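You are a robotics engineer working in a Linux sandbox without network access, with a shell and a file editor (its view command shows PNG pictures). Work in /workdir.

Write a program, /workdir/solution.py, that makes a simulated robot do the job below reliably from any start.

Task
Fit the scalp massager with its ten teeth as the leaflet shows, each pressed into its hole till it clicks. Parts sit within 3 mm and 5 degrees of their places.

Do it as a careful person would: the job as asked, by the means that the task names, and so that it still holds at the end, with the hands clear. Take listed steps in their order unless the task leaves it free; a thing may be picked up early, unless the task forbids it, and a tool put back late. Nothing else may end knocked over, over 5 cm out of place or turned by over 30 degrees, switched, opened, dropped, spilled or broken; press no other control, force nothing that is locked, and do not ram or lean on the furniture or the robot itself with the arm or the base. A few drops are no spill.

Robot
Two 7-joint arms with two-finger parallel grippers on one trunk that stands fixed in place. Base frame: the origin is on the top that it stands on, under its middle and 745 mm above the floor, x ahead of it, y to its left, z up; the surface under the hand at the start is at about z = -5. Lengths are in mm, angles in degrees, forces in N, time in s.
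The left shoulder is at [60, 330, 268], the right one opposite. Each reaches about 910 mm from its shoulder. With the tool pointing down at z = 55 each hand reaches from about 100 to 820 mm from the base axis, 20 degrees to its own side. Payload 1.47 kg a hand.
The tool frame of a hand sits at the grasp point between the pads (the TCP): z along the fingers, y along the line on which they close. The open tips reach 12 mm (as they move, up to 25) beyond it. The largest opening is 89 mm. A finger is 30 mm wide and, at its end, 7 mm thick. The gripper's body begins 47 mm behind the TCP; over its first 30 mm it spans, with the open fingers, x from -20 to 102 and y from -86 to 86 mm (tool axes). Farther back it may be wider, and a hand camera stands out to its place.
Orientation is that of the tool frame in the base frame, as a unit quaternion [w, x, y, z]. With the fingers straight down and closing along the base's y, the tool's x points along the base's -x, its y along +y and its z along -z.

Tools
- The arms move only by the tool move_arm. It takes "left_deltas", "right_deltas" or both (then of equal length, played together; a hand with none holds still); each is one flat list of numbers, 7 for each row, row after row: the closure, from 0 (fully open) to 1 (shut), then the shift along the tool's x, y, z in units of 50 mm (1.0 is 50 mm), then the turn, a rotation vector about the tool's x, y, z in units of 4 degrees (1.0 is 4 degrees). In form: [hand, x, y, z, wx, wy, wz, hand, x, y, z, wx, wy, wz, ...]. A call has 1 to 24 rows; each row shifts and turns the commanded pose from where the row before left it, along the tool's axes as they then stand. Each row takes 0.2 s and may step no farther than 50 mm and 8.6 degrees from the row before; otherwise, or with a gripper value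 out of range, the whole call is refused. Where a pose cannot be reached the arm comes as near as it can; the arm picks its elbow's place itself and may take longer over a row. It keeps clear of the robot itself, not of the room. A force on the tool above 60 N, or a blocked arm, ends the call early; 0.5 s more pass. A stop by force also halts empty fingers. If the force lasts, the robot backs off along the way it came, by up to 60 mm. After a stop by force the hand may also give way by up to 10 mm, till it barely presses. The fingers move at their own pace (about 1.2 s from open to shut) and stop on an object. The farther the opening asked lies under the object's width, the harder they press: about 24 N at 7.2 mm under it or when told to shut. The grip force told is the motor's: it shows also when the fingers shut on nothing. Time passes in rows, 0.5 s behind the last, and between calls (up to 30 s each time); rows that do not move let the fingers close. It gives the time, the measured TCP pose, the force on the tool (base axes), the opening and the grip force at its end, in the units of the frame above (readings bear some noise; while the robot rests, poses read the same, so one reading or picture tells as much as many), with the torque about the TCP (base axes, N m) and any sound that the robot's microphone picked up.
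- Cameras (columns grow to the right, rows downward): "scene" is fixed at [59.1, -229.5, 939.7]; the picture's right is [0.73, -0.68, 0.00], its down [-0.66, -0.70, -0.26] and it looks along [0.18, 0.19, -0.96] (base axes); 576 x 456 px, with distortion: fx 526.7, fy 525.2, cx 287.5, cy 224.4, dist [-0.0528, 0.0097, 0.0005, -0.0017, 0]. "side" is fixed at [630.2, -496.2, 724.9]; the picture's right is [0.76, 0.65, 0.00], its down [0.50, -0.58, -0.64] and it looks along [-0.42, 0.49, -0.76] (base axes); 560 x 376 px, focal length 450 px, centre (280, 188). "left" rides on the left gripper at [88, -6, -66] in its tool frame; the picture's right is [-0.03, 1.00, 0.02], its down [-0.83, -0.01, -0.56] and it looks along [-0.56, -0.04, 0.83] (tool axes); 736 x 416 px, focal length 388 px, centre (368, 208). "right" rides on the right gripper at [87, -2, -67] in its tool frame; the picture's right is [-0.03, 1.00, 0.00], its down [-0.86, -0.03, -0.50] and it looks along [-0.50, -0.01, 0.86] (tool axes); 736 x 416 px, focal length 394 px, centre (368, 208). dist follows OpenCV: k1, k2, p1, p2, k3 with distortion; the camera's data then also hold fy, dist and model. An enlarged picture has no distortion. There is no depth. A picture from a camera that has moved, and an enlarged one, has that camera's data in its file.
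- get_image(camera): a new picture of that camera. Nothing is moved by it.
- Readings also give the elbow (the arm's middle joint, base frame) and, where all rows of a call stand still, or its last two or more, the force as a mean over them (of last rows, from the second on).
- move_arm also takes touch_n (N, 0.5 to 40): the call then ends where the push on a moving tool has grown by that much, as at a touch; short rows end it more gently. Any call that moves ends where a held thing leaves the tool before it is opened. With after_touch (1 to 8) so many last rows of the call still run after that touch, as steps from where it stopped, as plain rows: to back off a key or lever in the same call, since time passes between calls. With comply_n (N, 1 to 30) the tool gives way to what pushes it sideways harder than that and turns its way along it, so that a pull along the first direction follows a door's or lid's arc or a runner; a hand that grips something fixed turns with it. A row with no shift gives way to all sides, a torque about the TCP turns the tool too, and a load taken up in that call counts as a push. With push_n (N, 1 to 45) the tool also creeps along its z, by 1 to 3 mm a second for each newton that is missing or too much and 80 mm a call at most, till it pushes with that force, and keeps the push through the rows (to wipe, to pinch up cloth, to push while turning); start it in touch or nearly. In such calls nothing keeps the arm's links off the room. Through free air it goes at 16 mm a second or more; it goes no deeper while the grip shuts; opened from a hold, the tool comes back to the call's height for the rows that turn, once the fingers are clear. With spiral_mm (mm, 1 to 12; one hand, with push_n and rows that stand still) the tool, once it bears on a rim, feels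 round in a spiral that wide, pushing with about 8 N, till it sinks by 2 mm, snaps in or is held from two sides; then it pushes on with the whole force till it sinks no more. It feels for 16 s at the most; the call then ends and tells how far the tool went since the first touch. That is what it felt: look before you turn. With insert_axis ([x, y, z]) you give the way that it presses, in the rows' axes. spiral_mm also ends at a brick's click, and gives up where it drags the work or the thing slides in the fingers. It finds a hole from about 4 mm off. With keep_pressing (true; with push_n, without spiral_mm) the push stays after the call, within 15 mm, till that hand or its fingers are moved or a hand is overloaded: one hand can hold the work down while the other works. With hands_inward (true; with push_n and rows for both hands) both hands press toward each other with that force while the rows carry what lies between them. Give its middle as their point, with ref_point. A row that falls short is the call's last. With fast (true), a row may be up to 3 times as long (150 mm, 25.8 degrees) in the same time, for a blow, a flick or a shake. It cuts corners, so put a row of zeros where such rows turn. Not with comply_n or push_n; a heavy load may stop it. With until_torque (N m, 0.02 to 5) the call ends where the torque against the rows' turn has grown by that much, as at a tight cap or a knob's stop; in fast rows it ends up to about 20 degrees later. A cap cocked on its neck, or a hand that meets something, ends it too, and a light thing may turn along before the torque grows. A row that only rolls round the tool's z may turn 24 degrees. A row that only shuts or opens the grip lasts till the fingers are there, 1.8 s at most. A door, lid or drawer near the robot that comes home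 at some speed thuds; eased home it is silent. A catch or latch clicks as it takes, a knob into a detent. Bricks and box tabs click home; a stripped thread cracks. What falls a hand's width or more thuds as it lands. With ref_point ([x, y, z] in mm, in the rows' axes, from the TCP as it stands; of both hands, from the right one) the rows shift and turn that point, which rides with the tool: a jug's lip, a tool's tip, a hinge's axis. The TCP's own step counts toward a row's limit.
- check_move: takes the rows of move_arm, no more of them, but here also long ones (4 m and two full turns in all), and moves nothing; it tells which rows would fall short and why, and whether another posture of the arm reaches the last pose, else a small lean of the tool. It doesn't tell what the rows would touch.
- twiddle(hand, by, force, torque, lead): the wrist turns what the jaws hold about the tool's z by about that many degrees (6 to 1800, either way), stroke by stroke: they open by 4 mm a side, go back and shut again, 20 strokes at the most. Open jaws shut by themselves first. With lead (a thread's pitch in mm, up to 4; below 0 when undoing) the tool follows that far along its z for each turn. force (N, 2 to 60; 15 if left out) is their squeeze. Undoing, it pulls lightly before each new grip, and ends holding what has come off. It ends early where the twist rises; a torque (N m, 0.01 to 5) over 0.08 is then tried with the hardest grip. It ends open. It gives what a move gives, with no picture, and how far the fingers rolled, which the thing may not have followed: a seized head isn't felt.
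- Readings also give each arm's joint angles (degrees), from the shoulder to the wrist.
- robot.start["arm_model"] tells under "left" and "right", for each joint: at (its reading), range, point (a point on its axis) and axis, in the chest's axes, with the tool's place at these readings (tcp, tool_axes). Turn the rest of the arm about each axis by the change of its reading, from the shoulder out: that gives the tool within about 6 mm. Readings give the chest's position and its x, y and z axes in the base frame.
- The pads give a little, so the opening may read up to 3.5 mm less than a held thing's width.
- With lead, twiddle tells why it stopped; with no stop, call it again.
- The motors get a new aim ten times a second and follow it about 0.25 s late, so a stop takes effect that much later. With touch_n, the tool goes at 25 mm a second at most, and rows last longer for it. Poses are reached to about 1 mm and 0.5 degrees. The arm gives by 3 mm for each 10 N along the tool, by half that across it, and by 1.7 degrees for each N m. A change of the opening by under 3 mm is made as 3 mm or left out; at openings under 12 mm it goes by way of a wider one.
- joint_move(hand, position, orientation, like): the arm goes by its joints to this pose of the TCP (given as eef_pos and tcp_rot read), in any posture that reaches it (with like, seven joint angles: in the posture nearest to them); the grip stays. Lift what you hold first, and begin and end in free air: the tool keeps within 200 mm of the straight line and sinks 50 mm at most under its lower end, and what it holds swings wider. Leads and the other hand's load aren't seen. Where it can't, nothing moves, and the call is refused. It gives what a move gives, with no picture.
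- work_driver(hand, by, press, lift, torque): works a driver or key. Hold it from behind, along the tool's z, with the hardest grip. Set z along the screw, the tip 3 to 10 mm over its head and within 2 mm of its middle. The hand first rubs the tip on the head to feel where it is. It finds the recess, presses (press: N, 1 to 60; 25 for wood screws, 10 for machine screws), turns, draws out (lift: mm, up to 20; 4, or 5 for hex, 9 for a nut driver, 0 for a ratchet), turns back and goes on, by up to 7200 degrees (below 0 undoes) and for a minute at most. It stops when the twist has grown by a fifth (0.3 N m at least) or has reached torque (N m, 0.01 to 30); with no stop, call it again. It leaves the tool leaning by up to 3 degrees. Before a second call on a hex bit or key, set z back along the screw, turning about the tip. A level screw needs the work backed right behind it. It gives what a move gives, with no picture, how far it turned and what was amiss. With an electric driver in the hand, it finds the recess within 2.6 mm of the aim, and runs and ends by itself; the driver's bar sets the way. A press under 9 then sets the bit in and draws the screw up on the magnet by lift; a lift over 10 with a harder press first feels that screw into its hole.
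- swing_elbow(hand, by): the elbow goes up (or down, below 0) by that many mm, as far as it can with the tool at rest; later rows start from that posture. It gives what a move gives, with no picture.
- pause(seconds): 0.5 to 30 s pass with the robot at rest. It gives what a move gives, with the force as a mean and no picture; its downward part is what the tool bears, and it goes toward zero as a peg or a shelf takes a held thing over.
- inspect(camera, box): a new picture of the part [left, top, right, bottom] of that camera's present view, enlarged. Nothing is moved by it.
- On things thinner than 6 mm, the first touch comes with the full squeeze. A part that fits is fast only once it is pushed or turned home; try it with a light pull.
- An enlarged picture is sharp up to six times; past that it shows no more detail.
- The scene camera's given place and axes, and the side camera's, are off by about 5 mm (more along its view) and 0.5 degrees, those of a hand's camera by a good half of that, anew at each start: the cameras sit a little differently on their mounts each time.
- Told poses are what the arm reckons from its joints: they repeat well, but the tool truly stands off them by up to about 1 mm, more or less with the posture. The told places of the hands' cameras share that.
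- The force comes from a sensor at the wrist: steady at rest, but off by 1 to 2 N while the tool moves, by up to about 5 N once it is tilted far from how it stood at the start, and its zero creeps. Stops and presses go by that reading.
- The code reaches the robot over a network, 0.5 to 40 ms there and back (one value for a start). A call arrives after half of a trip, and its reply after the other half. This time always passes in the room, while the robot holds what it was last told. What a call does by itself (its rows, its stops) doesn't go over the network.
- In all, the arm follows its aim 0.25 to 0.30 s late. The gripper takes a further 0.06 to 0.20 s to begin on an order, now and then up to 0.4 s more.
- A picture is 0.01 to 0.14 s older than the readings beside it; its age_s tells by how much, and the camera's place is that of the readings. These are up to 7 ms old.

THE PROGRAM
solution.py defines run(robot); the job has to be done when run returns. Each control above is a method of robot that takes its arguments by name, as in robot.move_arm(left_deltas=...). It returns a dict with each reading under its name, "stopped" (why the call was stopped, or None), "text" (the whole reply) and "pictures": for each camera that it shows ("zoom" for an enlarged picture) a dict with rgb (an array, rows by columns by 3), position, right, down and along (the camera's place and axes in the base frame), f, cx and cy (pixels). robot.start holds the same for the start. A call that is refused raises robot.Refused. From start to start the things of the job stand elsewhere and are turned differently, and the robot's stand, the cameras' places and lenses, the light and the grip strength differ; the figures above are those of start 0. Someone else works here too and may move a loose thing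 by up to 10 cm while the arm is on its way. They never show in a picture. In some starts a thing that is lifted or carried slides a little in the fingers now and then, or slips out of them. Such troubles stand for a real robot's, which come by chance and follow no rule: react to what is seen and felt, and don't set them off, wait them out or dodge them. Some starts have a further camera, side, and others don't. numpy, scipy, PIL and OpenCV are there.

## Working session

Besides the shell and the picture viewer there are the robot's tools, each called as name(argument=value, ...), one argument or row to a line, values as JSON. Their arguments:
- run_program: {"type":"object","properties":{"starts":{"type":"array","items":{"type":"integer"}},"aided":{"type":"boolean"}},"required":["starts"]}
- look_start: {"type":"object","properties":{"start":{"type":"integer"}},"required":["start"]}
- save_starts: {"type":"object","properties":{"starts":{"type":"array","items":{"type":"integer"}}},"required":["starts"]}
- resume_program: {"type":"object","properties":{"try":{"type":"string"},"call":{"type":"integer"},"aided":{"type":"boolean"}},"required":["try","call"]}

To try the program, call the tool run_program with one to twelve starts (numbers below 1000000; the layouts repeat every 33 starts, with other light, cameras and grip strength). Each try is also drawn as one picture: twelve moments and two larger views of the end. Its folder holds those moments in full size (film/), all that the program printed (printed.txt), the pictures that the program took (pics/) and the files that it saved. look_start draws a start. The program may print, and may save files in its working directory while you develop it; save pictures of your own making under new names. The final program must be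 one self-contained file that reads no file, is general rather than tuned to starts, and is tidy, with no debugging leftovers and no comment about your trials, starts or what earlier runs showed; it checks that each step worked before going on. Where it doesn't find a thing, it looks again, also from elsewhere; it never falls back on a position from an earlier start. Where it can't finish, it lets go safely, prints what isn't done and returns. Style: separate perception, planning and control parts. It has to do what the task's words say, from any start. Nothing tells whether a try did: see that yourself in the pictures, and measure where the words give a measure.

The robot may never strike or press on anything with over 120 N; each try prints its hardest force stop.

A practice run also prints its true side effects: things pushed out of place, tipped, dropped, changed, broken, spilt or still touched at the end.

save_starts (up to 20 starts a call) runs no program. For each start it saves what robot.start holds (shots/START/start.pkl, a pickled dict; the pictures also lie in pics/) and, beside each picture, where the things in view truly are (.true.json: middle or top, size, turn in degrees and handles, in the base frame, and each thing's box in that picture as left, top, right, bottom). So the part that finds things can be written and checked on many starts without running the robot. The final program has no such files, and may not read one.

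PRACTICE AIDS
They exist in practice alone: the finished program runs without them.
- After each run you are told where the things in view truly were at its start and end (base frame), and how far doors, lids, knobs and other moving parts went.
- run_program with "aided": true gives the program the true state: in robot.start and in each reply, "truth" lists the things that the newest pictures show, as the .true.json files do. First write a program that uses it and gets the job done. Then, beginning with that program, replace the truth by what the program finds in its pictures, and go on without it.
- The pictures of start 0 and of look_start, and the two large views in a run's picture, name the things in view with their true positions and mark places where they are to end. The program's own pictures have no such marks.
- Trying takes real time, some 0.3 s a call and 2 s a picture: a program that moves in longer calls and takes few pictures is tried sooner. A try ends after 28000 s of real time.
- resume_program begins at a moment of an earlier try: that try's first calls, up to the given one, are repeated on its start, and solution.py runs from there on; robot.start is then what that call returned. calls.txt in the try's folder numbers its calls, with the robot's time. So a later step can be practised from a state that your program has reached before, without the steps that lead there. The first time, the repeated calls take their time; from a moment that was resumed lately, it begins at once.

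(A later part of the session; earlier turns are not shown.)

```bash
cd /workdir && cat src/00_head.py src/05_geometry.py src/10_models.py
```

```text
"""Fit the ten teeth of the scalp massager, in the leaflet's order.

The file has three parts: perception (models fitted to the pictures), planning
(grasps, viewpoints and routes that are in reach and clear of things) and
control (the moves, and the job with its checks). Units: mm, degrees, N.
"""

import itertools
import math
from contextlib import suppress
from dataclasses import dataclass, field, replace
from functools import partial

import cv2
import numpy as np
from scipy import ndimage
from scipy.spatial.distance import cdist
from scipy.spatial.transform import Rotation

UP = np.array([0.0, 0.0, 1.0])

# Colour directions in which a thing differs from what lies around it.
DARKER = np.array([-1.0, -1.0, -1.0])
REDDER = np.array([1.0, -0.5, -0.5])
ANY_COLOUR = np.zeros(3)
# Brightness and two hue differences, weighted as they count toward an edge.
EDGE_COLOURS = np.array([[1 / 3, 1 / 3, 1 / 3], [1.2, -1.2, 0], [0.6, 0.6, -1.2]]).T
FAINT_EDGE = 0.012


# ======================================================================
# Geometry
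# ======================================================================

def unit(v):
    v = np.asarray(v, float)
    return v / np.maximum(np.linalg.norm(v, axis=-1, keepdims=True), 1e-9)


def heading(yaw, pitch=0.0):
    """Unit vector with that bearing and elevation."""
    a, b = np.broadcast_arrays(np.radians(yaw), np.radians(pitch))
    return np.stack([np.cos(a) * np.cos(b), np.sin(a) * np.cos(b), np.sin(b)], -1)


def bearing(v):
    v = np.asarray(v, float)
    return np.degrees(np.arctan2(v[..., 1], v[..., 0]))


def wrap(angle):
    return (angle + 180.0) % 360.0 - 180.0


def rotation(vector):
    """Rotation matrices of rotation vectors given in degrees."""
    return Rotation.from_rotvec(vector, degrees=True).as_matrix()


def turn_between(a, b):
    """Rotation vector of the shortest turn that takes direction a to b."""
    axis = np.cross(a, b)
    angle = np.arctan2(np.linalg.norm(axis, axis=-1), np.sum(a * b, -1))
    return unit(axis) * np.degrees(angle)[..., None]


class Frame:
    """A placement: origin, axes (as columns) and a size factor."""

    def __init__(self, origin, axes=np.eye(3), scale=1.0):
        self.origin, self.axes, self.scale = np.asarray(origin, float), axes, scale

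    @classmethod
    def flat(cls, x, y, z, yaw, scale=1.0):
        return cls([x, y, z], rotation(UP * yaw), scale)

    @classmethod
    def along(cls, origin, axis, scale=1.0):
        """A frame whose z axis is the given direction."""
        z = unit(axis)
        x = unit(np.cross(np.eye(3)[np.argmin(np.abs(z))], z))
        return cls(origin, np.column_stack([x, np.cross(z, x), z]), scale)

    @property
    def yaw(self):
        return float(bearing(self.axes[:, 0]))

    @property
    def axis(self):
        return self.axes[:, 2]

    def out(self, points):
        return self.origin + self.scale * np.asarray(points, float) @ self.axes.T

    def into(self, points):
        return (np.asarray(points, float) - self.origin) @ self.axes / self.scale

    def carry(self, inner):
        """Where a frame that is given inside this one stands outside it."""
        return Frame(self.out(inner.origin), self.axes @ inner.axes, self.scale * inner.scale)

    def relative(self, outer):
        """The reverse of carry."""
        return Frame(self.into(outer.origin), self.axes.T @ outer.axes, outer.scale / self.scale)

    def moved(self, step):
        """Shifted by step[:3], turned by step[3:6] and grown by the share step[6]."""
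        return Frame(self.origin + step[:3], rotation(step[3:6]) @ self.axes,
                     self.scale * (1.0 + step[6]))


def freedoms(shifts=(), turns=(), growth=0.0):
    """Steps for Frame.moved, each as large as the uncertainty that it stands for."""
    steps = [[*v, 0, 0, 0, 0] for v in shifts] + [[0, 0, 0, *v, 0] for v in turns]
    return np.array(steps + [[0] * 6 + [growth]] * bool(growth), float)


def corners(box):
    return np.array(list(itertools.product(*np.transpose(box))), float)


def box_distance(points, box):
    low, high = np.asarray(box, float)
    beyond = np.maximum(low - points, points - high)
    outside = np.maximum(beyond, 0)
    deepest = np.maximum(np.maximum(beyond[..., 0], beyond[..., 1]), beyond[..., 2])
    return np.sqrt(np.einsum("...i,...i", outside, outside)) + np.minimum(deepest, 0)


def box_edges(box, spacing):
    ends = corners(box)
    return np.unique(np.vstack([np.linspace(a, b, int(np.linalg.norm(a - b) / spacing) + 2)
                                for a, b in itertools.combinations(ends, 2)
                                if np.count_nonzero(a - b) == 1]), axis=0)


def rings(profile, centre=(0.0, 0.0)):
    """Points on a solid of revolution with the given (height, radius) profile."""
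    circle = heading(np.arange(0, 360, 7.5))
    return np.vstack([circle * r + [centre[0], centre[1], z] for z, r in profile])


def grid(*ranges):
    """All combinations of the values, as one flat array for each range."""
    return [g.ravel().astype(float) for g in np.meshgrid(*ranges, indexing="ij")]


# ======================================================================
# Models of the things (at their nominal size) and of the hand
# ======================================================================

# A tooth's frame sits at the tip of its peg, with z toward its round top.
TOOTH_LENGTH = {"short": 39.0, "medium": 47.0, "long": 55.0}
TOOTH_RADIUS = 5.0
TOOTH_TAPER = 1.2
PEG_LENGTH = 9.0
FREE_DEPTH = 6.5        # a peg slides in about this far before it has to be pressed

# The massager's frame sits in the middle of its top, with x toward the handle.
# The rows are named as in the leaflet's figures, where the handle is on the right.
MASSAGER_HEIGHT = 16.0
MAT_HEIGHT = 4.0
LEAFLET_STEPS = [
    ("short", [("far", 3), ("near", 3)]),
    ("medium", [("far", 2), ("far", 4)]),
    ("medium", [("near", 2), ("near", 4)]),
    ("long", [("far", 1), ("far", 5)]),
    ("long", [("near", 1), ("near", 5)]),
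]

# A rack's frame sits in the middle of its top, with x along its long side.
RACK_HEIGHT = 19.0

# The leaflet's frame sits in the middle of its lower edge, with y up the page.
LEAFLET_SLOPE = 60.0
LEAFLET_BOX = ((-212, 0, -170), (212, 305, 0))
LEAFLET_FIGURES = np.array([(-155, 188, 0), (-45, 168, 0), (54, 163, 0), (163, 175, 0),
                            (-155, 44, 0), (-53, 47, 0), (50, 62, 0), (146, 63, 0)], float)

FINGER_HALF_WIDTH = 15.7
FINGER_THICKNESS = 7.0
FULL_OPENING = 89.0
PICK_OPENING = 24.0
RELEASE_OPENING = 14.5
PAD_GIVE = 0.7


def tooth_solids(kind):
    top = TOOTH_LENGTH[kind]
    return [rings([(0, 2.0), (1.5, 3.5), (PEG_LENGTH, 3.5)]),
            rings([(PEG_LENGTH, 5.23), (top - 2.8, 4.55), (top - 1.6, 4.3), (top - 0.7, 3.65),
                   (top - 0.2, 2.9), (top, 2.0)])]


def massager_solids():
    """Head and handle: slabs with rounded edges."""
    head = [(-105.2, 12.5), (-104.7, 16), (-103.2, 19.2), (-101, 21.7), (-98, 23.7), (-95, 24.7),
            (-92, 25), (6, 25), (10, 24.5), (14, 23), (30, 14.2), (37, 12.5)]
    handle = [(30, 12.2), (85, 15.3), (92, 14.3), (99, 11), (103.5, 6.5), (105.2, 2)]
    solids = []
    for half in (head, handle):
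        ring = np.array(half + [(x, -y) for x, y in half[::-1]], float)
        way = unit(np.roll(ring, -1, 0) - ring) + unit(ring - np.roll(ring, 1, 0))
        inward = unit(way)[:, ::-1] * [1, -1]
        levels = [(0, 4), (-0.3, 2.5), (-1.2, 1.2), (-2.5, 0.3), (-4, 0), (-12, 0), (-13.5, 0.3),
                  (-14.8, 1.2), (-16, 4)]
        solids.append(np.vstack([np.c_[ring + inset * inward, np.full(len(ring), z)]
                                 for z, inset in levels]))
    return solids


def tip_reach(opening):
    """How far the finger tips stand beyond the TCP; they swing on 55 mm links."""
    sideways = opening / 2 - 8.9
    return math.sqrt(55.0 ** 2 - sideways ** 2) - 30.1


def hand_boxes(opening):
    """Boxes round the hand in the tool frame; the first four are the fingers."""
    tip, half, wide = tip_reach(opening), opening / 2, FINGER_HALF_WIDTH
    boxes = []
    for thick, low, high in ((FINGER_THICKNESS, tip - 18, tip), (12.5, tip - 50, tip - 18)):
        boxes += [((-wide, half, low), (wide, half + thick, high)),
                  ((-wide, -half - thick, low), (wide, -half, high))]
    knuckle, body = half + 36, 51 + 0.4 * opening
    return np.array(boxes + [
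        ((-20, -knuckle, -50), (20, knuckle, tip - 47)), ((-20, -body, -105), (20, body, -47)),
        ((-39, -52, -150), (39, 52, -68)), ((-45, -45, -200), (45, 45, -150)),
        ((70, -22, -92), (106, 22, -47)), ((35, -12, -112), (90, 12, -66))])


@dataclass(eq=False)
class Tooth:
    kind: str
    frame: Frame

    @property
    def length(self):
        return TOOTH_LENGTH[self.kind] * self.frame.scale

    def below_top(self, depth):
        return self.frame.origin + (self.length - depth) * self.frame.axis

    @property
    def middle(self):
        return self.below_top(self.length / 2)

    @property
    def flat(self):
        return abs(self.frame.axis[2]) < 0.1

    @property
    def erect(self):
        return self.frame.axis[2] > 0.98

    def solids(self):
        return [self.frame.out(solid) for solid in tooth_solids(self.kind)]

    def balls(self):
        """The tooth as a chain of spheres (x, y, z, radius)."""
        top = TOOTH_LENGTH[self.kind]
        height = np.linspace(3.5, top - 3.8, 12)
        radius = np.interp(height, [8, 12, top], [3.5, 5.2, 4.6]) * self.frame.scale
        return np.c_[self.frame.out(height[:, None] * UP), radius]


@dataclass(eq=False)
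class Holder:
    """The massager or a rack: a block with holes, some of which hold a tooth."""
    frame: Frame
    filled: dict = field(default_factory=dict)
    holes, bore, boxes, body = {}, 0.0, [], []

    def mouth(self, hole):
        return self.frame.out(self.holes[hole])

    def seated(self, hole, kind=None):
        """The tooth that stands, or would stand, in a hole."""
        seat = self.frame.carry(Frame(self.holes[hole] - PEG_LENGTH * UP))
        return Tooth(kind or self.filled[hole], seat)

    def teeth(self):
        return [self.seated(hole) for hole in self.filled]

    def corners(self):
        return [self.frame.out(corners(box)) for box in self.boxes]


class Massager(Holder):
    holes = {(row, i + 1): np.array([first + 19.0 * i, y, 0.0])
             for row, first, y in (("far", -79.1, 12.5), ("near", -88.6, -12.5)) for i in range(5)}
    bore = 3.68
    boxes = [((-105, -25, -16), (25, 25, 0)), ((25, -16, -16), (106, 16, 0))]
    body = massager_solids()


class Rack(Holder):
    holes = dict(enumerate(np.array([(-48, 20, 0), (0, 20, 0), (48, 20, 0), (-24, -20, 0), (24, -20, 0)])))
    bore = 4.15
    boxes = [((-61.8, -35.8, -13), (61.8, 35.8, 0)), ((-65, -40, -18), (65, 40, -13))]
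    body = [corners(box) for box in boxes]


@dataclass
class Scene:
    """What is known of the things on the table."""
    table: float = -5.0
    scale: float = 1.0
    work: Frame = None      # where the massager lay at first
    massager: Holder = None
    mat: tuple = None
    leaflet: Frame = None
    racks: list = field(default_factory=list)
    loose: list = field(default_factory=list)

    def holders(self):
        return ([self.massager] if self.massager else []) + self.racks

    def teeth(self, without=None):
        teeth = self.loose + [tooth for holder in self.holders() for tooth in holder.teeth()]
        return [t for t in teeth
                if without is None or np.linalg.norm(t.middle - without.middle) > 6]

    def blocks(self):
        """(frame, box) of all that a tooth may lie on."""
        blocks = [(holder.frame, box) for holder in self.holders() for box in holder.boxes]
        return blocks + ([self.mat] if self.mat else [])

    def ground(self, point):
        """Height of the surface under a point."""
        height = self.table
        for frame, (low, high) in self.blocks():
            local = frame.into(point)
            if np.all(local[:2] > low[:2]) and np.all(local[:2] < high[:2]):
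                height = max(height, frame.out(high)[2])
        return height

    def lying(self, kind, middle, yaw):
        """A tooth that lies flat on what is under that point, with its top toward the yaw."""
        axis = heading(yaw, -TOOTH_TAPER)
        middle = np.r_[middle[:2], self.ground(middle) + TOOTH_RADIUS * self.scale]
        return Tooth(kind, Frame.along(middle - axis * TOOTH_LENGTH[kind] * self.scale / 2, axis, self.scale))
```

```bash
cd /workdir && cat src/50_plan.py
```

```text
# ======================================================================
# Planning
#
# A pose is a row (x, y, z, yaw, lean x, lean y): the TCP, the turn about the
# vertical and the lean as a rotation vector. All zero angles mean fingers down
# and the camera toward the robot. Costs are infinite for what cannot be done.
# ======================================================================

FINGERS_DOWN = np.diag([-1.0, 1.0, -1.0])
WRIST_LENGTH = 247.0
REGRASP_COST = 4.0
DRAG_DISTANCE = 32.0
CAMERA_PLACE = np.array([88.0, 0.0, -70.0])
ROOM_LEFT, ROOM_RIGHT, ROOM_BEHIND = 800.0, 565.0, 350.0    # the arms keep this near to the mat


def pose_axes(poses):
    poses = np.asarray(poses, float)
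    return rotation(poses[..., 4:] @ LEVEL) @ rotation(poses[..., 3:4] * UP) @ FINGERS_DOWN


def frame_of(pose):
    return Frame(pose[:3], pose_axes(pose))


def pose_of(frame):
    lean = turn_between(-UP, frame.axis)
    return np.r_[frame.origin, bearing(-rotation(-lean) @ frame.axes[:, 0]), lean[:2]]


def raised(poses, height):
    return poses + np.multiply.outer(height, np.eye(6)[2])


def poses_at(point, tool_point, yaws, lean):
    """Poses that put a point of the tool on a point; the lean turns with the yaw."""
    yaws = np.atleast_1d(yaws).astype(float)
    leans = (rotation(yaws[:, None] * UP) @ np.asarray(lean, float)[..., None])[:, :2, 0]
    poses = np.c_[np.zeros((len(yaws), 3)), yaws, leans]
    poses[:, :3] = point - (pose_axes(poses) @ np.asarray(tool_point, float)[..., None])[..., 0]
    return poses


def tilted(tilt):
    """Lean about the line on which the fingers close; above 0 lifts the camera."""
    return np.multiply.outer(tilt, [0.0, 1.0, 0.0])


def upright_poses(held, tip, yaws):
    """Poses that stand the held tooth with the tip of its peg on a point."""
    return poses_at(tip, held.frame.origin, yaws, turn_between(FINGERS_DOWN @ held.frame.axis, UP))


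def excess(value, free, limit):
    """Cost that is 0 up to the free value and 1 at the limit."""
    return np.maximum((value - free) / (limit - free), 0) ** 2


class Arm:
    """Kinematics of one arm."""

    def __init__(self, hand, model, chest):
        self.side = 1 if hand == "left" else -1
        self.reference = np.array(model["at"], float)
        self.points = np.array(model["point"], float) + chest
        self.axes = unit(model["axis"])
        self.tool = Frame(np.add(model["tcp"], chest), np.array(model["tool_axes"], float).T)
        self.shoulder = self.points[0]

    def forward(self, joints):
        turn = np.tile(np.eye(3), (len(joints), 1, 1))
        shift = np.zeros((len(joints), 3))
        points, axes = [], []
        for point, axis, angle in zip(self.points, self.axes, (joints - self.reference).T):
            points.append(turn @ point + shift)
            axes.append(turn @ axis)
            turn = turn @ rotation(angle[:, None] * axis)
            shift = points[-1] - turn @ point
        points.append(turn @ self.tool.origin + shift)
        return np.stack(points, 1), np.stack(axes, 1), turn @ self.tool.axes

    def azimuth(self, poses):
        return bearing(poses[..., :3] - WRIST_LENGTH * pose_axes(poses)[..., 2] - self.shoulder)

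    def unwound(self, pose, last_joint):
        """The pose with its yaw counted on as far as the last joint is turned."""
        yaw = self.azimuth(pose) + self.side * (last_joint + 180)
        return np.r_[pose[:3], yaw + wrap(pose[3] - yaw), pose[4:]]

    def step_toward(self, joints, origins, goal, willing, damping):
        """Joint steps that take the tool toward goals, and how far off it is before them."""
        points, axes, turn = self.forward(joints)
        twist = Rotation.from_matrix(goal @ np.swapaxes(turn, 1, 2)).as_rotvec()
        error = np.c_[(origins - points[:, 7]) / 300, twist]
        slope = np.concatenate([np.cross(axes, points[:, 7:] - points[:, :7]) / 300, axes], -1)
        pull = slope * np.array(willing)[:, None]
        step = pull @ np.linalg.solve(np.swapaxes(slope, 1, 2) @ pull + damping * np.eye(6), error[..., None])
        return np.degrees(step[..., 0]), np.linalg.norm(error, axis=1)

    def solve(self, poses):
        """Joint angles with the elbow up for the poses, and whether they reach them."""
        goal, azimuth = pose_axes(poses), self.azimuth(poses)
        joints = np.tile([0.0, -10, 0, 120, 0, 70, 0], (len(poses), 1))
        joints[:, 0] = -self.side * azimuth
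        joints[:, 6] = self.side * (poses[:, 3] - azimuth) - 180
        for _ in range(22):
            step, error = self.step_toward(joints, poses[:, :3], goal, [1, 1, 0.02, 1, 1, 1, 1], 1e-3)
            joints += step * (20 / np.maximum(np.abs(step).max(1, keepdims=True), 20))
        joints[:, 6] = wrap(joints[:, 6])
        return joints, error < 0.01

    def track(self, joints, path):
        """The postures that the arm takes by itself along a path: it moves its joints least."""
        postures = [joints[None]]
        for pose, goal in zip(path[1:], pose_axes(path[1:])):
            postures.append(postures[-1] + self.step_toward(postures[-1], pose[:3], goal, [1] * 7, 1e-4)[0])
        return np.vstack(postures)

    def poses(self, joints):
        points, _, axes = self.forward(joints)
        return np.array([pose_of(Frame(origin, turn)) for origin, turn in zip(points[:, 7], axes)])

    def skeleton(self, joints):
        """Points along the arm: first the shoulder's housing, last the TCP."""
        points = self.forward(joints)[0]
        housing = self.shoulder + 70 * heading(-self.side * joints[:, 0] - 90)
        chain = [housing, points[:, 0], points[:, 3], points[:, 5], points[:, 6], points[:, 7]]
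        return np.concatenate([np.linspace(a, b, 4, endpoint=False, axis=1)
                               for a, b in zip(chain, chain[1:])] + [points[:, 7:]], 1)

    def balls(self, joints, opening):
        """The arm as spheres (x, y, z, radius) in each posture; the last four are the hand."""
        links = self.skeleton(joints)
        camera = links[:, -1:] + (self.forward(joints)[2] @ CAMERA_PLACE)[:, None]
        centres = np.concatenate([links[:, :18], elbow_housing(links), links[:, 18:], camera], 1)
        radii = [55] * 4 + [65] * 12 + [50, 55, 60] + [45 + opening / 2] * 2 + [15 + opening / 2, 40]
        return np.dstack([centres, np.tile(radii, (len(joints), 1))])


def elbow_housing(links):
    return links[:, 8:9] + links[:, 0:1] - links[:, 4:5]


def ball_gaps(balls, others):
    """Free space from each sphere to the nearest one of the others."""
    flat, others = balls.reshape(-1, 4), others.reshape(-1, 4)
    gaps = (cdist(flat[:, :3], others[:, :3]) - others[:, 3]).min(1) - flat[:, 3]
    return gaps.reshape(balls.shape[:-1])


def hands_gap(arm, other):
    """Least free space between either arm's hand and the other arm (spheres)."""
    return min(ball_gaps(arm[:, -4:], other).min(), ball_gaps(other[:, -4:], arm).min())


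def intrusion(arm, sweep):
    """Cost of an arm's postures for standing near where the other arm moves (spheres)."""
    gaps = ball_gaps(arm, sweep)
    return 4 * (excess(gaps[:, 7:].min(1), 230, 20) + excess(gaps[:, 0], 100, 20))


@dataclass
class Option:
    """A pose for a hand, what it costs, and the opening it needs (None: as it is)."""
    cost: float
    hand: str
    pose: np.ndarray
    opening: float = None


@dataclass
class Pick(Option):
    """A way to take a tooth; upright tells that it can then be stood in a hole."""
    tooth: Tooth = None
    pinch: np.ndarray = None
    upright: bool = True

    @property
    def held(self):
        """The tooth in the tool frame, where the pinch is given too."""
        return Tooth(self.tooth.kind, frame_of(self.pose).relative(self.tooth.frame))


@dataclass
class Nudge(Option):
    """A way to shift a lying tooth with the shut finger tips.

    They touch down at the pose, rise by the lift and then make the stroke.
    """
    tooth: Tooth = None
    lift: float = 0.0
    stroke: np.ndarray = None
    follows: float = 1.0    # the share of the stroke that the tooth travels


@dataclass
class Drag(Pick):
    """A way to draw a rack aside by one of its teeth."""
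    stroke: np.ndarray = None


def resemblance(options, model):
    """From 1 for options that are the same as the model to 0 for quite different ones."""
    poses = np.array([option.pose for option in options])
    shift = np.linalg.norm(poses[:, :3] - model.pose[:3], axis=1)
    turn = np.degrees(Rotation.from_matrix(pose_axes(poses) @ pose_axes(model.pose).T).magnitude())
    same_hand = np.array([option.hand == model.hand for option in options])
    return same_hand * np.exp(-(shift / 60) ** 2) * (0.2 + 0.8 * np.exp(-(turn / 25) ** 2))


class Planner:
    """Chooses poses and routes from the scene and the arms' kinematics."""

    YAWS = np.arange(0.0, 360.0, 15.0)
    MAST = np.array([(0, 0, z, 52) for z in (10, 50)] + [(x, 0, 130, 35) for x in (-70, -20, 30)]
                    + [(-0.1 * z, 0, z, 30) for z in range(170, 700, 40)], float)

    def __init__(self, arms, scene):
        self.arms, self.scene = arms, scene
        feet = [arm.shoulder * [1, 1, 0] for arm in arms.values()]
        self.plates = [(Frame(foot), ((-66, -66, -15), (66, 66, 0))) for foot in feet]
        column = [(0, 0, -10, 67), (-70, 0, 55, 35)] + [(0, 0, z, 52) for z in range(30, 300, 30)]
        self.body = np.vstack([self.MAST] + [np.add(column, [*foot, 0]) for foot in feet])

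    # ---- what is in the way

    def obstacles(self):
        """(frame, box, margin) of everything with flat sides."""
        boxes = [(frame, box, 0.0) for frame, box in self.scene.blocks() + self.plates]
        return boxes + ([(self.scene.leaflet, LEAFLET_BOX, 6.0)] if self.scene.leaflet else [])

    def distance(self, points):
        """From points to the table and the obstacles with flat sides."""
        distance = points[..., 2] - self.scene.table
        for frame, box, margin in self.obstacles():
            distance = np.minimum(distance, box_distance(frame.into(points), box) * frame.scale - margin)
        return distance

    def balls(self, without=None):
        return np.vstack([self.body] + [tooth.balls() for tooth in self.scene.teeth(without)])

    def clearance(self, poses, opening, held=None, without=None):
        """Least free space round the hand; its bulky parts count as less clear."""
        if len(poses) > 400:
            return np.concatenate([self.clearance(part, opening, held, without)
                                   for part in np.array_split(poses, len(poses) // 300 + 1)])
        axes, origins, balls = pose_axes(poses), poses[:, None, :3], self.balls(without)
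        centres = (balls[:, :3] - origins) @ axes
        boxes, clear = hand_boxes(opening), np.full(len(poses), np.inf)
        for group, spacing, margin, share in ((boxes[:4], 6, 0, 1.0), (boxes[4:], 25, 3, 0.6)):
            points = np.vstack([box_edges(box, spacing) for box in group])
            gap = self.distance(points @ np.swapaxes(axes, 1, 2) + origins).min(1)
            for box in group:
                gap = np.minimum(gap, (box_distance(centres, box) - balls[:, 3]).min(1))
            clear = np.minimum(clear, share * (gap - margin))
        for *centre, radius in held.balls()[::2] if held else ():
            gap = np.minimum(self.distance(axes @ centre + poses[:, :3]),
                             (np.linalg.norm(centres - centre, axis=-1) - balls[:, 3]).min(1))
            clear = np.minimum(clear, gap - radius)
        return clear

    def overhang(self, hand, links):
        """How far an arm stands out of the space round the work; walls may lie beyond."""
        work = self.scene.work
        x, y, _ = np.moveaxis(work.into(np.concatenate([elbow_housing(links), links[:, 8:]], 1)), -1, 0)
        right = max(ROOM_RIGHT, work.into(self.arms[hand].shoulder)[0] + 30)
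        out = np.max([-x - ROOM_LEFT, x + 0.08 * np.abs(y) - right, y + 0.08 * np.abs(x) - ROOM_BEHIND], 0)
        return np.maximum(out[:, :-1].max(1), out[:, -1] + 50)

    def posture_holds(self, hand, joints, path):
        """For how many poses of a path the arm stays near enough to its planned posture."""
        arm = self.arms[hand]
        postures = arm.track(joints, path)
        links = arm.skeleton(postures)
        stray = np.linalg.norm(links - arm.skeleton(arm.solve(path)[0]), axis=-1)
        cramped = ((self.overhang(hand, links) > 0) | (self.distance(links[:, 8:13]).min(1) < 70)
                   | (postures[:, 3] > 172) | (np.abs(postures[:, 6]) > 166))
        strayed = np.maximum(stray[:, 8], 2.2 * stray[:, 0]) > np.where(cramped, 20, 115)
        return int(np.argmax(np.append(strayed, True)))

    def passable(self, hand, postures):
        """Whether the arm can go through these postures, clear of the room and its joints' ends."""
        links = self.arms[hand].skeleton(postures)
        bend, twist, overhang = postures[:, 3], np.abs(postures[:, 6]), self.overhang(hand, links)
        return (bend.max() <= max(176, bend[0], bend[-1]) + 1
                and twist.max() <= max(165, twist[0], twist[-1]) + 1
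                and np.all(np.abs(np.diff(postures, axis=0))[:, [0, 6]] < [22, 60])
                and overhang.max() <= max(0, overhang[0], overhang[-1]) + 10
                and self.distance(links[:, 8:17]).min() > 55)

    def posture_cost(self, hand, poses):
        """How near the arm comes to its joints' ends, the robot's body and the room."""
        arm = self.arms[hand]
        joints, reached = arm.solve(poses)
        strain = np.array([
            excess(np.abs(joints[:, 0]), 110, 165), excess(np.abs(joints[:, 1]), 70, 110),
            excess(joints[:, 3], 155, 177), excess(joints[:, 3], 135, 25),
            excess(np.abs(joints[:, 4]), 60, 150), excess(joints[:, 5], 130, 170),
            excess(joints[:, 5], 25, 2), excess(np.abs(joints[:, 6]), 128, 174)])
        skeleton = arm.skeleton(joints)
        links = skeleton[:, 8:17]
        other = next(a for a in self.arms.values() if a is not arm).shoulder
        mast = np.linalg.norm(links[:, :, None] - self.MAST[:, :3], axis=-1) - self.MAST[:, 3]
        crowding = np.array([excess(self.distance(links).min(1), 110, 62),
                             excess(self.overhang(hand, skeleton), -110, 0),
                             excess(mast.min((1, 2)), 120, 65),
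                             excess(np.linalg.norm(links - other, axis=-1).min(1), 380, 145)])
        costs = np.vstack([strain, crowding])
        return np.where(reached & (costs.max(0) <= 1), 1.5 * costs.sum(0), np.inf)

    def approach_cost(self, poses, opening, without=None, least=1.0):
        """Cost of the crowding that the hand meets on its way straight down to poses."""
        clear = np.full(len(poses), np.inf)
        for height in (0, 8, 20, 45):
            open_ = clear >= least
            if open_.any():
                clear[open_] = np.minimum(clear[open_], self.clearance(
< truncated lines 318-409 >
...     tilts, ((14, 0.0), (9.5, 0.8)), (0, -5, 5)):
                pinch = np.array([offset, 0, tip - 3])
                grips = [poses_at(tooth.below_top(depth - 3), pinch, self.YAWS, tilted(tilt))
                         for tooth in teeth]
                held = Tooth(teeth[0].kind, frame_of(grips[0][0]).relative(teeth[0].frame))
                sequel = placing(held)
                if np.isinf(min(sequel.values())):
                    continue
                crowding = np.concatenate([self.approach_cost(poses, PICK_OPENING, tooth, 2.0)
                                           for poses, tooth in zip(grips, teeth)])
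                for hand in self.arms:
                    extra = sequel[hand] + penalty + abs(tilt) / 20 + abs(offset) / 25
                    costs = self.with_posture(hand, np.vstack(grips), crowding + extra)
                    picks += [Pick(cost, hand, pose, PICK_OPENING, teeth[i // len(self.YAWS)], pinch)
                              for i, (cost, pose) in enumerate(zip(costs, np.vstack(grips)))
                              if np.isfinite(cost)]
            if picks and min(pick.cost for pick in picks) < 1.5 + abs(tilts[0]) / 20:
                break
        return picks

    def lying_grips(self, points, yaws, tilts, opening, inset=None):
        """Poses, and their pinches, that grip lying teeth with a finger's corner on the ground.

        The pinch lies inset from the finger's lower side; by default, midway
        along the line on which the pads meet the tooth.
        """
        lift = TOOTH_RADIUS * self.scene.scale - 0.2
        angle = np.radians(np.maximum(np.abs(tilts), 0.01))
        if inset is None:
            inset = np.minimum(lift / (2 * np.sin(angle)), FINGER_HALF_WIDTH)
        pinches = np.stack([np.copysign(FINGER_HALF_WIDTH - inset, -tilts), 0 * angle,
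                            tip_reach(opening) - (lift - inset * np.sin(angle)) / np.cos(angle)], -1)
        return poses_at(points, pinches, yaws, tilted(tilts)), pinches

    def lying_families(self, tooth):
        """(upright, opening, penalties, poses, pinches) of the grips on a lying tooth."""
        along = bearing(tooth.frame.axis)
        for opening, narrow in ((PICK_OPENING, 0.0), (17.0, 0.7)):
            tilt, depth = grid((50, 55, 60, 65), (7.5, 9.5))
            yield (True, opening, narrow + np.abs(tilt - 60) / 15 + (9.5 - depth) / 6,
                   *self.lying_grips(tooth.below_top(depth[:, None]), along + 0 * tilt, tilt, opening))
            turn, skew, tilt, share = grid((0, 180), (0, -7, 7), np.arange(-30, 61, 10),
                                           (0.2, 0.4, 0.55, 0.7))
            yield (False, opening, narrow + np.abs(tilt) / 50 + np.abs(skew) / 14 + 3 * np.abs(share - 0.4),
                   *self.lying_grips(tooth.below_top(share[:, None] * tooth.length),
                                     along + turn + skew, tilt, opening))
        styles = np.array([(0.01, 15.7, 0.0), (0.01, 10, 0.2), (0.01, 7, 0.5), (10, 5.5, 0.9),
                           (20, 4.7, 1.3), (30, 4.3, 1.7), (40, 4.0, 2.1)])
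        turn, side, style = grid((-90, 90), (-1, 1), range(len(styles)))
        tilt, inset, penalty = styles[style.astype(int)].T
        opening = tooth.length + 10
        yield (False, opening, 0.8 + penalty,
               *self.lying_grips(tooth.middle, along + turn, side * tilt, opening, inset))

    def leaning_families(self, tooth):
        """The same for a tooth that is propped up on something."""
        for opening, narrow in ((PICK_OPENING, 0.0), (17.0, 0.9)):
            turn, tilt, depth, offset, bite = grid(
                (0, 180), np.arange(-40, 61, 10), np.linspace(7.5, tooth.length - 14, 5), (0, -9, 9), (4, 7))
            pinches = np.c_[offset, 0 * offset, tip_reach(opening) - bite]
            poses = poses_at(tooth.below_top(depth[:, None]), pinches, bearing(tooth.frame.axis) + turn, tilted(tilt))
            cost = narrow + np.abs(tilt) / 60 + np.abs(offset) / 25 + (7 - bite) / 6
            cost[self.clearance(poses, opening, without=tooth) < 0.5] = np.inf
            endwise = -pose_axes(poses)[..., 2] @ tooth.frame.axis
            for upright, chosen in ((True, (endwise > 0.76) & (depth < 8)), (False, np.abs(endwise) < 0.6)):
                yield upright, opening, cost[chosen], poses[chosen], pinches[chosen]

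    def lying_picks(self, tooth, placing, without=None):
        """Ways to take a lying or leaning tooth: to stand it in a hole, or just to move it."""
        picks = []
        families = self.lying_families if tooth.flat else self.leaning_families
        for upright, opening, cost, poses, pinches in families(tooth):
            cost = cost + self.approach_cost(raised(poses, 3), opening, without or tooth)
            family = [Pick(cost[i], None, poses[i], opening, tooth, pinches[i], upright)
                      for i in np.flatnonzero(np.isfinite(cost))]
            sequels = [placing(pick.held) if upright else dict.fromkeys(self.arms, REGRASP_COST)
                       for pick in family]
            for hand in self.arms if family else ():
                strains = self.descent_cost(hand, poses[np.isfinite(cost)])
                picks += [replace(pick, hand=hand, cost=pick.cost + strain + sequel[hand])
                          for pick, strain, sequel in zip(family, strains, sequels)]
        return [pick for pick in picks if np.isfinite(pick.cost)]

    def descent_cost(self, hand, poses):
        costs = self.posture_cost(hand, np.vstack([poses, raised(poses, 40)]))
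        return costs.reshape(2, -1).max(0)

    def leeway(self, tooth, way):
        """How far a lying tooth can go that way before it comes up against something."""
        steps = np.arange(0, 91, 2.0)
        balls, others = tooth.balls(), self.balls(tooth)
        centres = balls[:, :3] + np.multiply.outer(steps, way)[:, None]
        gaps = [np.linalg.norm(centres - other[:3], axis=-1) - other[3] for other in others]
        gaps += [box_distance(frame.into(centres), box) * frame.scale - margin
                 for frame, box, margin in self.obstacles()]
        gaps = (np.array(gaps) - balls[:, 3]).min(2)
        blocked = np.any((gaps < 1.5) & (gaps < gaps[:, :1] - 0.3), 0)
        return steps[np.argmax(blocked) - 1] if blocked.any() else steps[-1]

    def prospect(self, tooth, way, distances):
        """(cost, distance) of the best place that way for taking a lying tooth."""
        places = [(np.inf, 0.0)]
        for distance in np.unique(np.minimum(distances, self.leeway(tooth, way))):
            if distance >= distances[0] / 2:
                there = Tooth(tooth.kind, Frame(distance * way).carry(tooth.frame))
                picks = self.lying_picks(there, self.any_sequel, tooth)
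                places += [(pick.cost + distance / 25, distance) for pick in picks]
                places += [(4 * REGRASP_COST - distance / 25, distance)]
        return min(places)

    def nudges(self, tooth):
        """Ways to roll or shove a tooth that lies hemmed in toward where it can be taken."""
        along, nudges = bearing(tooth.frame.axis), []
        for way in heading(along + np.array([-90, 90])):
            nudges += self.rolls(tooth, way, *self.prospect(tooth, way, (8, 16, 30, 50, 80)))
        for ahead, veer in itertools.product((along, along + 180), (0, -20, 20)):
            way = heading(ahead + veer)
            cost, distance = self.prospect(tooth, way, (20, 40, 65))
            nudges += self.shoves(tooth, ahead, distance * way, cost + abs(veer) / 40)
        return nudges

    def rolls(self, tooth, way, prospect, distance):
        """Strokes with the finger tips' long edge across the tooth, which rolls half as far."""
        turn, skew, lean, length = grid((0, 180), (0, -25, 25), np.arange(-40, 41, 10),
                                        np.unique(np.minimum((4, 6, 8, 11, 15, 20), distance)))
        trailing = length / np.cos(np.radians(skew)) + 2.5
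        edge = np.c_[np.where(turn == 0, 1, -1) * (FINGER_HALF_WIDTH - trailing),
                     -FINGER_THICKNESS * np.sign(lean), np.full(len(lean), tip_reach(0))]
        crown = tooth.below_top(0.4 * tooth.length) + TOOTH_RADIUS * self.scene.scale * UP
        poses = poses_at(crown, edge, bearing(way) + turn + skew, np.outer(lean, [1, 0, 0]))
        cost = prospect + 0.5 + (min(distance, 20) - length) / 6 + np.abs(lean) / 60 + np.abs(skew) / 40
        return self.strokes(Nudge(0, None, None, 0, tooth, lift=-1.2, follows=0.5),
                            poses, np.outer(2 * length, way), cost)

    def shoves(self, tooth, ahead, stroke, prospect):
        """Strokes with a side of the finger tips against the tooth's rear end."""
        turn, offset, forward, sideways = grid((0, 90, 180, 270), (0, -0.6, 0.6), (0, 15, 30),
                                               (0, -15, 15, -30, 30))
        front, left = heading(-turn), heading(90 - turn)
        edge = (front + offset[:, None] * left) * [-FINGER_HALF_WIDTH, FINGER_THICKNESS, 0] + tip_reach(0) * UP
        behind = tooth.middle - (tooth.length / 2 + 3 + forward[:, None] / 6) * heading(ahead)
        behind[:, 2] = self.scene.ground(tooth.middle)
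        poses = poses_at(behind, edge, ahead + turn, forward[:, None] * left + sideways[:, None] * front)
        tips = np.vstack([corners(box) for box in hand_boxes(0)[:2]])
        rise = behind[:, 2] - poses[:, 2] - (pose_axes(poses)[:, 2] @ tips.T).min(1)
        cost = prospect + 1 + np.abs(offset) + (forward + np.abs(sideways)) / 50
        return self.strokes(Nudge(0, None, None, 0, tooth, lift=1.2), raised(poses, rise),
                            np.tile(stroke, (len(poses), 1)), np.where(rise < 2.5, cost, np.inf))

    def strokes(self, model, poses, strokes, cost):
        """Those of the nudges that are clear of things and in reach."""
        starts = raised(poses, 3.0 * (model.lift > 0))
        ends = starts + np.c_[strokes, np.zeros_like(strokes)]
        cost = cost + self.approach_cost(starts, 0, model.tooth, 1.2)
        for stage in np.linspace(ends, starts, 5)[:-1]:
            cost[self.clearance(stage, 0, without=model.tooth) < 1.5] = np.inf
        nudges = []
        for hand in self.arms:
            totals = np.max([self.with_posture(hand, stage, cost) for stage in (raised(starts, 40), starts, ends)], 0)
            nudges += [replace(model, cost=totals[i], hand=hand, pose=poses[i], stroke=strokes[i])
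                       for i in np.flatnonzero(np.isfinite(totals))]
        return nudges

    def drags(self, tooth):
        """Ways to draw a rack a little aside so that a tooth beside it can be taken."""
        drags, scene = [], self.scene
        for rack in (rack for rack in scene.racks if np.linalg.norm(rack.frame.origin - tooth.middle) < 120):
            rest = replace(scene, racks=[other for other in scene.racks if other is not rack], table=-np.inf)
            surroundings = Planner(self.arms, rest)
            for slot in rack.filled:
                stroke = DRAG_DISTANCE * unit(rack.mouth(slot) - rack.frame.origin)
                moved = replace(rack, frame=Frame(stroke).carry(rack.frame))
                rim = moved.frame.out(box_edges(rack.boxes[1], 6))
                if min(surroundings.distance(rim).min(),
                       ball_gaps(np.c_[rim, np.zeros(len(rim))], surroundings.balls()).min()) < 3:
                    continue
                after = Planner(self.arms, replace(scene, racks=rest.racks + [moved]))
                room = ball_gaps(tooth.balls(), np.c_[rim, np.zeros(len(rim))]).min()
                prospect = min([3 * REGRASP_COST] + [pick.cost for pick in after.lying_picks(tooth, self.any_sequel)])
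                for pick in self.standing_picks([rack.seated(slot)], self.any_sequel) if room > 15 else ():
                    drags.append(Drag(**{**vars(pick), "cost": pick.cost + prospect + 3 - room / 10}, stroke=stroke))
        return drags

    def any_sequel(self, _held):
        return dict.fromkeys(self.arms, 2.5)

    def resting_places(self, hand, joints, held, lean, opening, holder, hole):
        """Poses that lay the held tooth on bare table, where a slanted grip can take it."""
        work, radius = self.scene.massager.frame, TOOTH_RADIUS * self.scene.scale
        spots = work.out(np.column_stack(grid(
            np.arange(-140, 141, 35), (-190, -155, -120, -90, 90, 120, 155), [0])))
        spots[:, 2] = self.scene.table + radius
        balls = self.balls()
        room = (np.linalg.norm(spots[:, None, :2] - balls[:, :2], axis=-1) - balls[:, 3]).min(1)
        for frame, box, margin in self.obstacles():
            room = np.minimum(room, box_distance(frame.into(spots), box) * frame.scale - margin)
        keep = (room > held.length / 2 + 4) & (spots[:, 0] > self.arms[hand].shoulder[0])
        index, yaws = grid(np.flatnonzero(keep), self.YAWS)
        spots, room = spots[index.astype(int)], room[index.astype(int)]
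        if len(spots) == 0:
            return []
        poses = poses_at(spots, held.middle, yaws, lean)
        tops = pose_axes(poses) @ held.frame.axis
        poses = raised(poses, (held.length / 2 - radius) * np.abs(tops[:, 2]))
        cost = self.approach_cost(raised(poses, 4), opening) + excess(room, 55, 20)
        tops = heading(bearing(tops))
        again, _ = self.lying_grips(spots + tops * (held.length / 2 - 7.5), bearing(tops),
                                    np.full(len(spots), 60.0), PICK_OPENING)
        lying = self.scene.lying(held.kind, spots[0], bearing(tops[0])).frame
        placing = self.insertion_cost(Tooth(held.kind, frame_of(again[0]).relative(lying)), holder, hole)
        crowding = self.approach_cost(raised(again, 4), PICK_OPENING)
        cost += np.min([self.with_posture(taker, again, crowding + min(placing[taker], 6))
                        for taker in self.arms], 0)
        return self.options(hand, joints, poses, cost)

    def presses(self, hand, joints, tooth):
        """Poses with the shut finger tips on a tooth's top."""
        yaws, tilt = grid(self.YAWS, (0, -7, 7))
        poses = poses_at(tooth.below_top(0), tip_reach(0) * UP, yaws, tilted(tilt))
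        return self.options(hand, joints, poses, self.approach_cost(poses, 0, tooth) + np.abs(tilt) / 4, 0)


def line_of_poses(start, end, spacing, turn, least=1):
    change = end - start
    steps = max(np.linalg.norm(change[:3]) / spacing, np.linalg.norm(change[3:]) / turn, least)
    return np.linspace(start, end, int(math.ceil(steps)) + 1)


def arc(centre, start, end, bulge, count):
    """Level points that swing round a centre from start to end, bulging by that much."""
    a, b = start[:2] - centre[:2], end[:2] - centre[:2]
    share = np.linspace(0, 1, count)
    radius = np.linalg.norm(a) * (1 - share) + np.linalg.norm(b) * share + bulge * np.sin(np.pi * share)
    return centre[:2] + radius[:, None] * heading(bearing(a) + share * (bearing(b) - bearing(a)))[:, :2]
```

```bash
cd /workdir && sed -n 315,412p src/50_plan.py
```

```text
            open_ = clear >= least
            if open_.any():
                clear[open_] = np.minimum(clear[open_], self.clearance(
                    raised(poses[open_], height), opening, without=without))
        return np.where(clear >= least, 2 * excess(clear, 5, 0) + 0.3 * excess(clear, 20, 0), np.inf)

    def with_posture(self, hand, poses, cost):
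        cost = np.array(cost, float)
        possible = np.isfinite(cost)
        if possible.any():
            cost[possible] += self.posture_cost(hand, poses[possible])
        return cost

    def options(self, hand, joints, poses, cost, opening=None):
        """The poses that can be reached, with the cost of the posture and the wrist's turn."""
        cost = self.with_posture(hand, poses, cost)
        poses, cost = poses[np.isfinite(cost)], cost[np.isfinite(cost)]
        if len(poses):
            cost += np.abs(self.arms[hand].solve(poses)[0] - joints)[:, [0, 6]].sum(1) / 400
        return [Option(c, hand, pose, opening) for c, pose in zip(cost, poses)]

    # ---- looking and making way

    def viewpoints(self, hand, joints, mount, point, distance, slant, held=None, unlike=()):
        """Poses that show a point at about that distance and slant from the vertical."""
        yaw, tilt, row, reach = grid(self.YAWS, (-15, 0, 15, 30), (-0.25, -0.05), (1.0, 1.25))
        sight = unit(np.c_[0 * row, row, 1 + 0 * row]) @ mount.axes.T
        poses = poses_at(point, mount.origin + sight * (distance * reach)[:, None], yaw, tilted(tilt))
        back = -(pose_axes(poses) @ sight[..., None])[..., 0]
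        cost = ((np.degrees(np.arccos(back[:, 2])) - slant) / 14) ** 2 + 3 * (reach - 1) - row
        for view in unlike:
            cost += 4 * excess(np.linalg.norm(back - unit(view.camera.origin - point), axis=1), 0.65, 0)
        line = point + back[:, None] * np.linspace(40, distance, 8)[:, None]
        gap = np.linalg.norm(line[:, :, None] - self.body[:, :3], axis=-1) - self.body[:, 3]
        cost += excess(gap.min((1, 2)), 70, 0)
        cost[self.clearance(poses, FULL_OPENING, held) < 15] = np.inf
        return self.options(hand, joints, poses, cost)

    def parking(self, hand, joints, sweep):
        """Poses high beside the work, away from where the other arm moves."""
        arm = self.arms[hand]
        azimuth, radius, wrist, height = grid(arm.side * np.arange(-60, 121, 10), (260, 330, 400, 470),
                                              (-120, -60, 0, 60, 120), (240, 350))
        points = arm.shoulder * [1, 1, 0] + heading(azimuth) * radius[:, None] + np.outer(height, UP)
        poses = poses_at(points, np.zeros(3), azimuth + arm.side * (wrist + 180), np.zeros(3))
        cost = intrusion(arm.balls(arm.solve(poses)[0], FULL_OPENING), sweep)
        cost[self.clearance(poses, FULL_OPENING) < 15] = np.inf
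        return self.options(hand, joints, poses, cost)

    def routes(self, hand, start, joints, goal, opening, held):
        """Clear paths (arrays of poses): up, across and down, the shortest first.

        The way across is straight, or bends more or less round the arm's own column.
        """
        arm = self.arms[hand]
        start = arm.unwound(start, joints[6])
        goal = arm.unwound(goal, arm.solve(goal[None])[0][0, 6])
        ends = np.minimum(self.clearance(np.array([start, goal]), opening, held) - 1.5, 6)
        lowest = min(start[2], goal[2])
        ways = sorted(itertools.product((0, 30, 60, 100, 150, 220, 300), (0, 1, 70, -70, 150)),
                      key=lambda way: way[0] + 1.5 * abs(way[1]))
        for rise, bulge in ways if ends[1] > 0 else ():
            first, last = (raised(end, max(lowest + rise - end[2], 0)) for end in (start, goal))
            across = line_of_poses(first, last, 8, 3, 2 + abs(bulge) // 4)
            if bulge:
                across[:, :2] = arc(arm.shoulder, first, last, bulge, len(across))
            legs = (line_of_poses(start, first, 10, 3), across, line_of_poses(last, goal, 10, 3))
            if all(self.clearance(leg, opening, held).min() >= least
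                   for leg, least in zip(legs, (ends[0], 16 if held else 11, ends[1]))):
                postures, reached = arm.solve(np.vstack([across[:-1:3], across[-1]]))
                if reached[1:-1].all() and self.passable(hand, postures):
                    yield np.vstack([legs[0], legs[1][1:], legs[2][1:]])

    # ---- taking and placing

    def insertions(self, held, holder, hole):
        """Poses with the held tooth in a hole, as deep as it goes freely, and their cost."""
        poses = upright_poses(held, holder.mouth(hole) - FREE_DEPTH * self.scene.scale * UP,
                              self.YAWS + holder.frame.yaw)
        return poses, self.approach_cost(poses, RELEASE_OPENING, least=0.6)

    def insertion_cost(self, held, holder, hole):
        """The cost of the best insertion for each hand."""
        poses, cost = self.insertions(held, holder, hole)
        return {hand: self.with_posture(hand, poses, cost).min() for hand in self.arms}

    def standing_picks(self, teeth, placing):
        """Ways to take one of the standing teeth, which are all of one kind.

        placing(held) gives the cost of what follows, for each hand.
        """
        picks, tip = [], tip_reach(2 * TOOTH_RADIUS)
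        for tilts in ((0,), (-12, 12), (-24, 24), (-35, 35)):
            for tilt, (depth, penalty), offset in itertools.product(
                    tilts, ((14, 0.0), (9.5, 0.8)), (0, -5, 5)):
                pinch = np.array([offset, 0, tip - 3])
                grips = [poses_at(tooth.below_top(depth - 3), pinch, self.YAWS, tilted(tilt))
                         for tooth in teeth]
```

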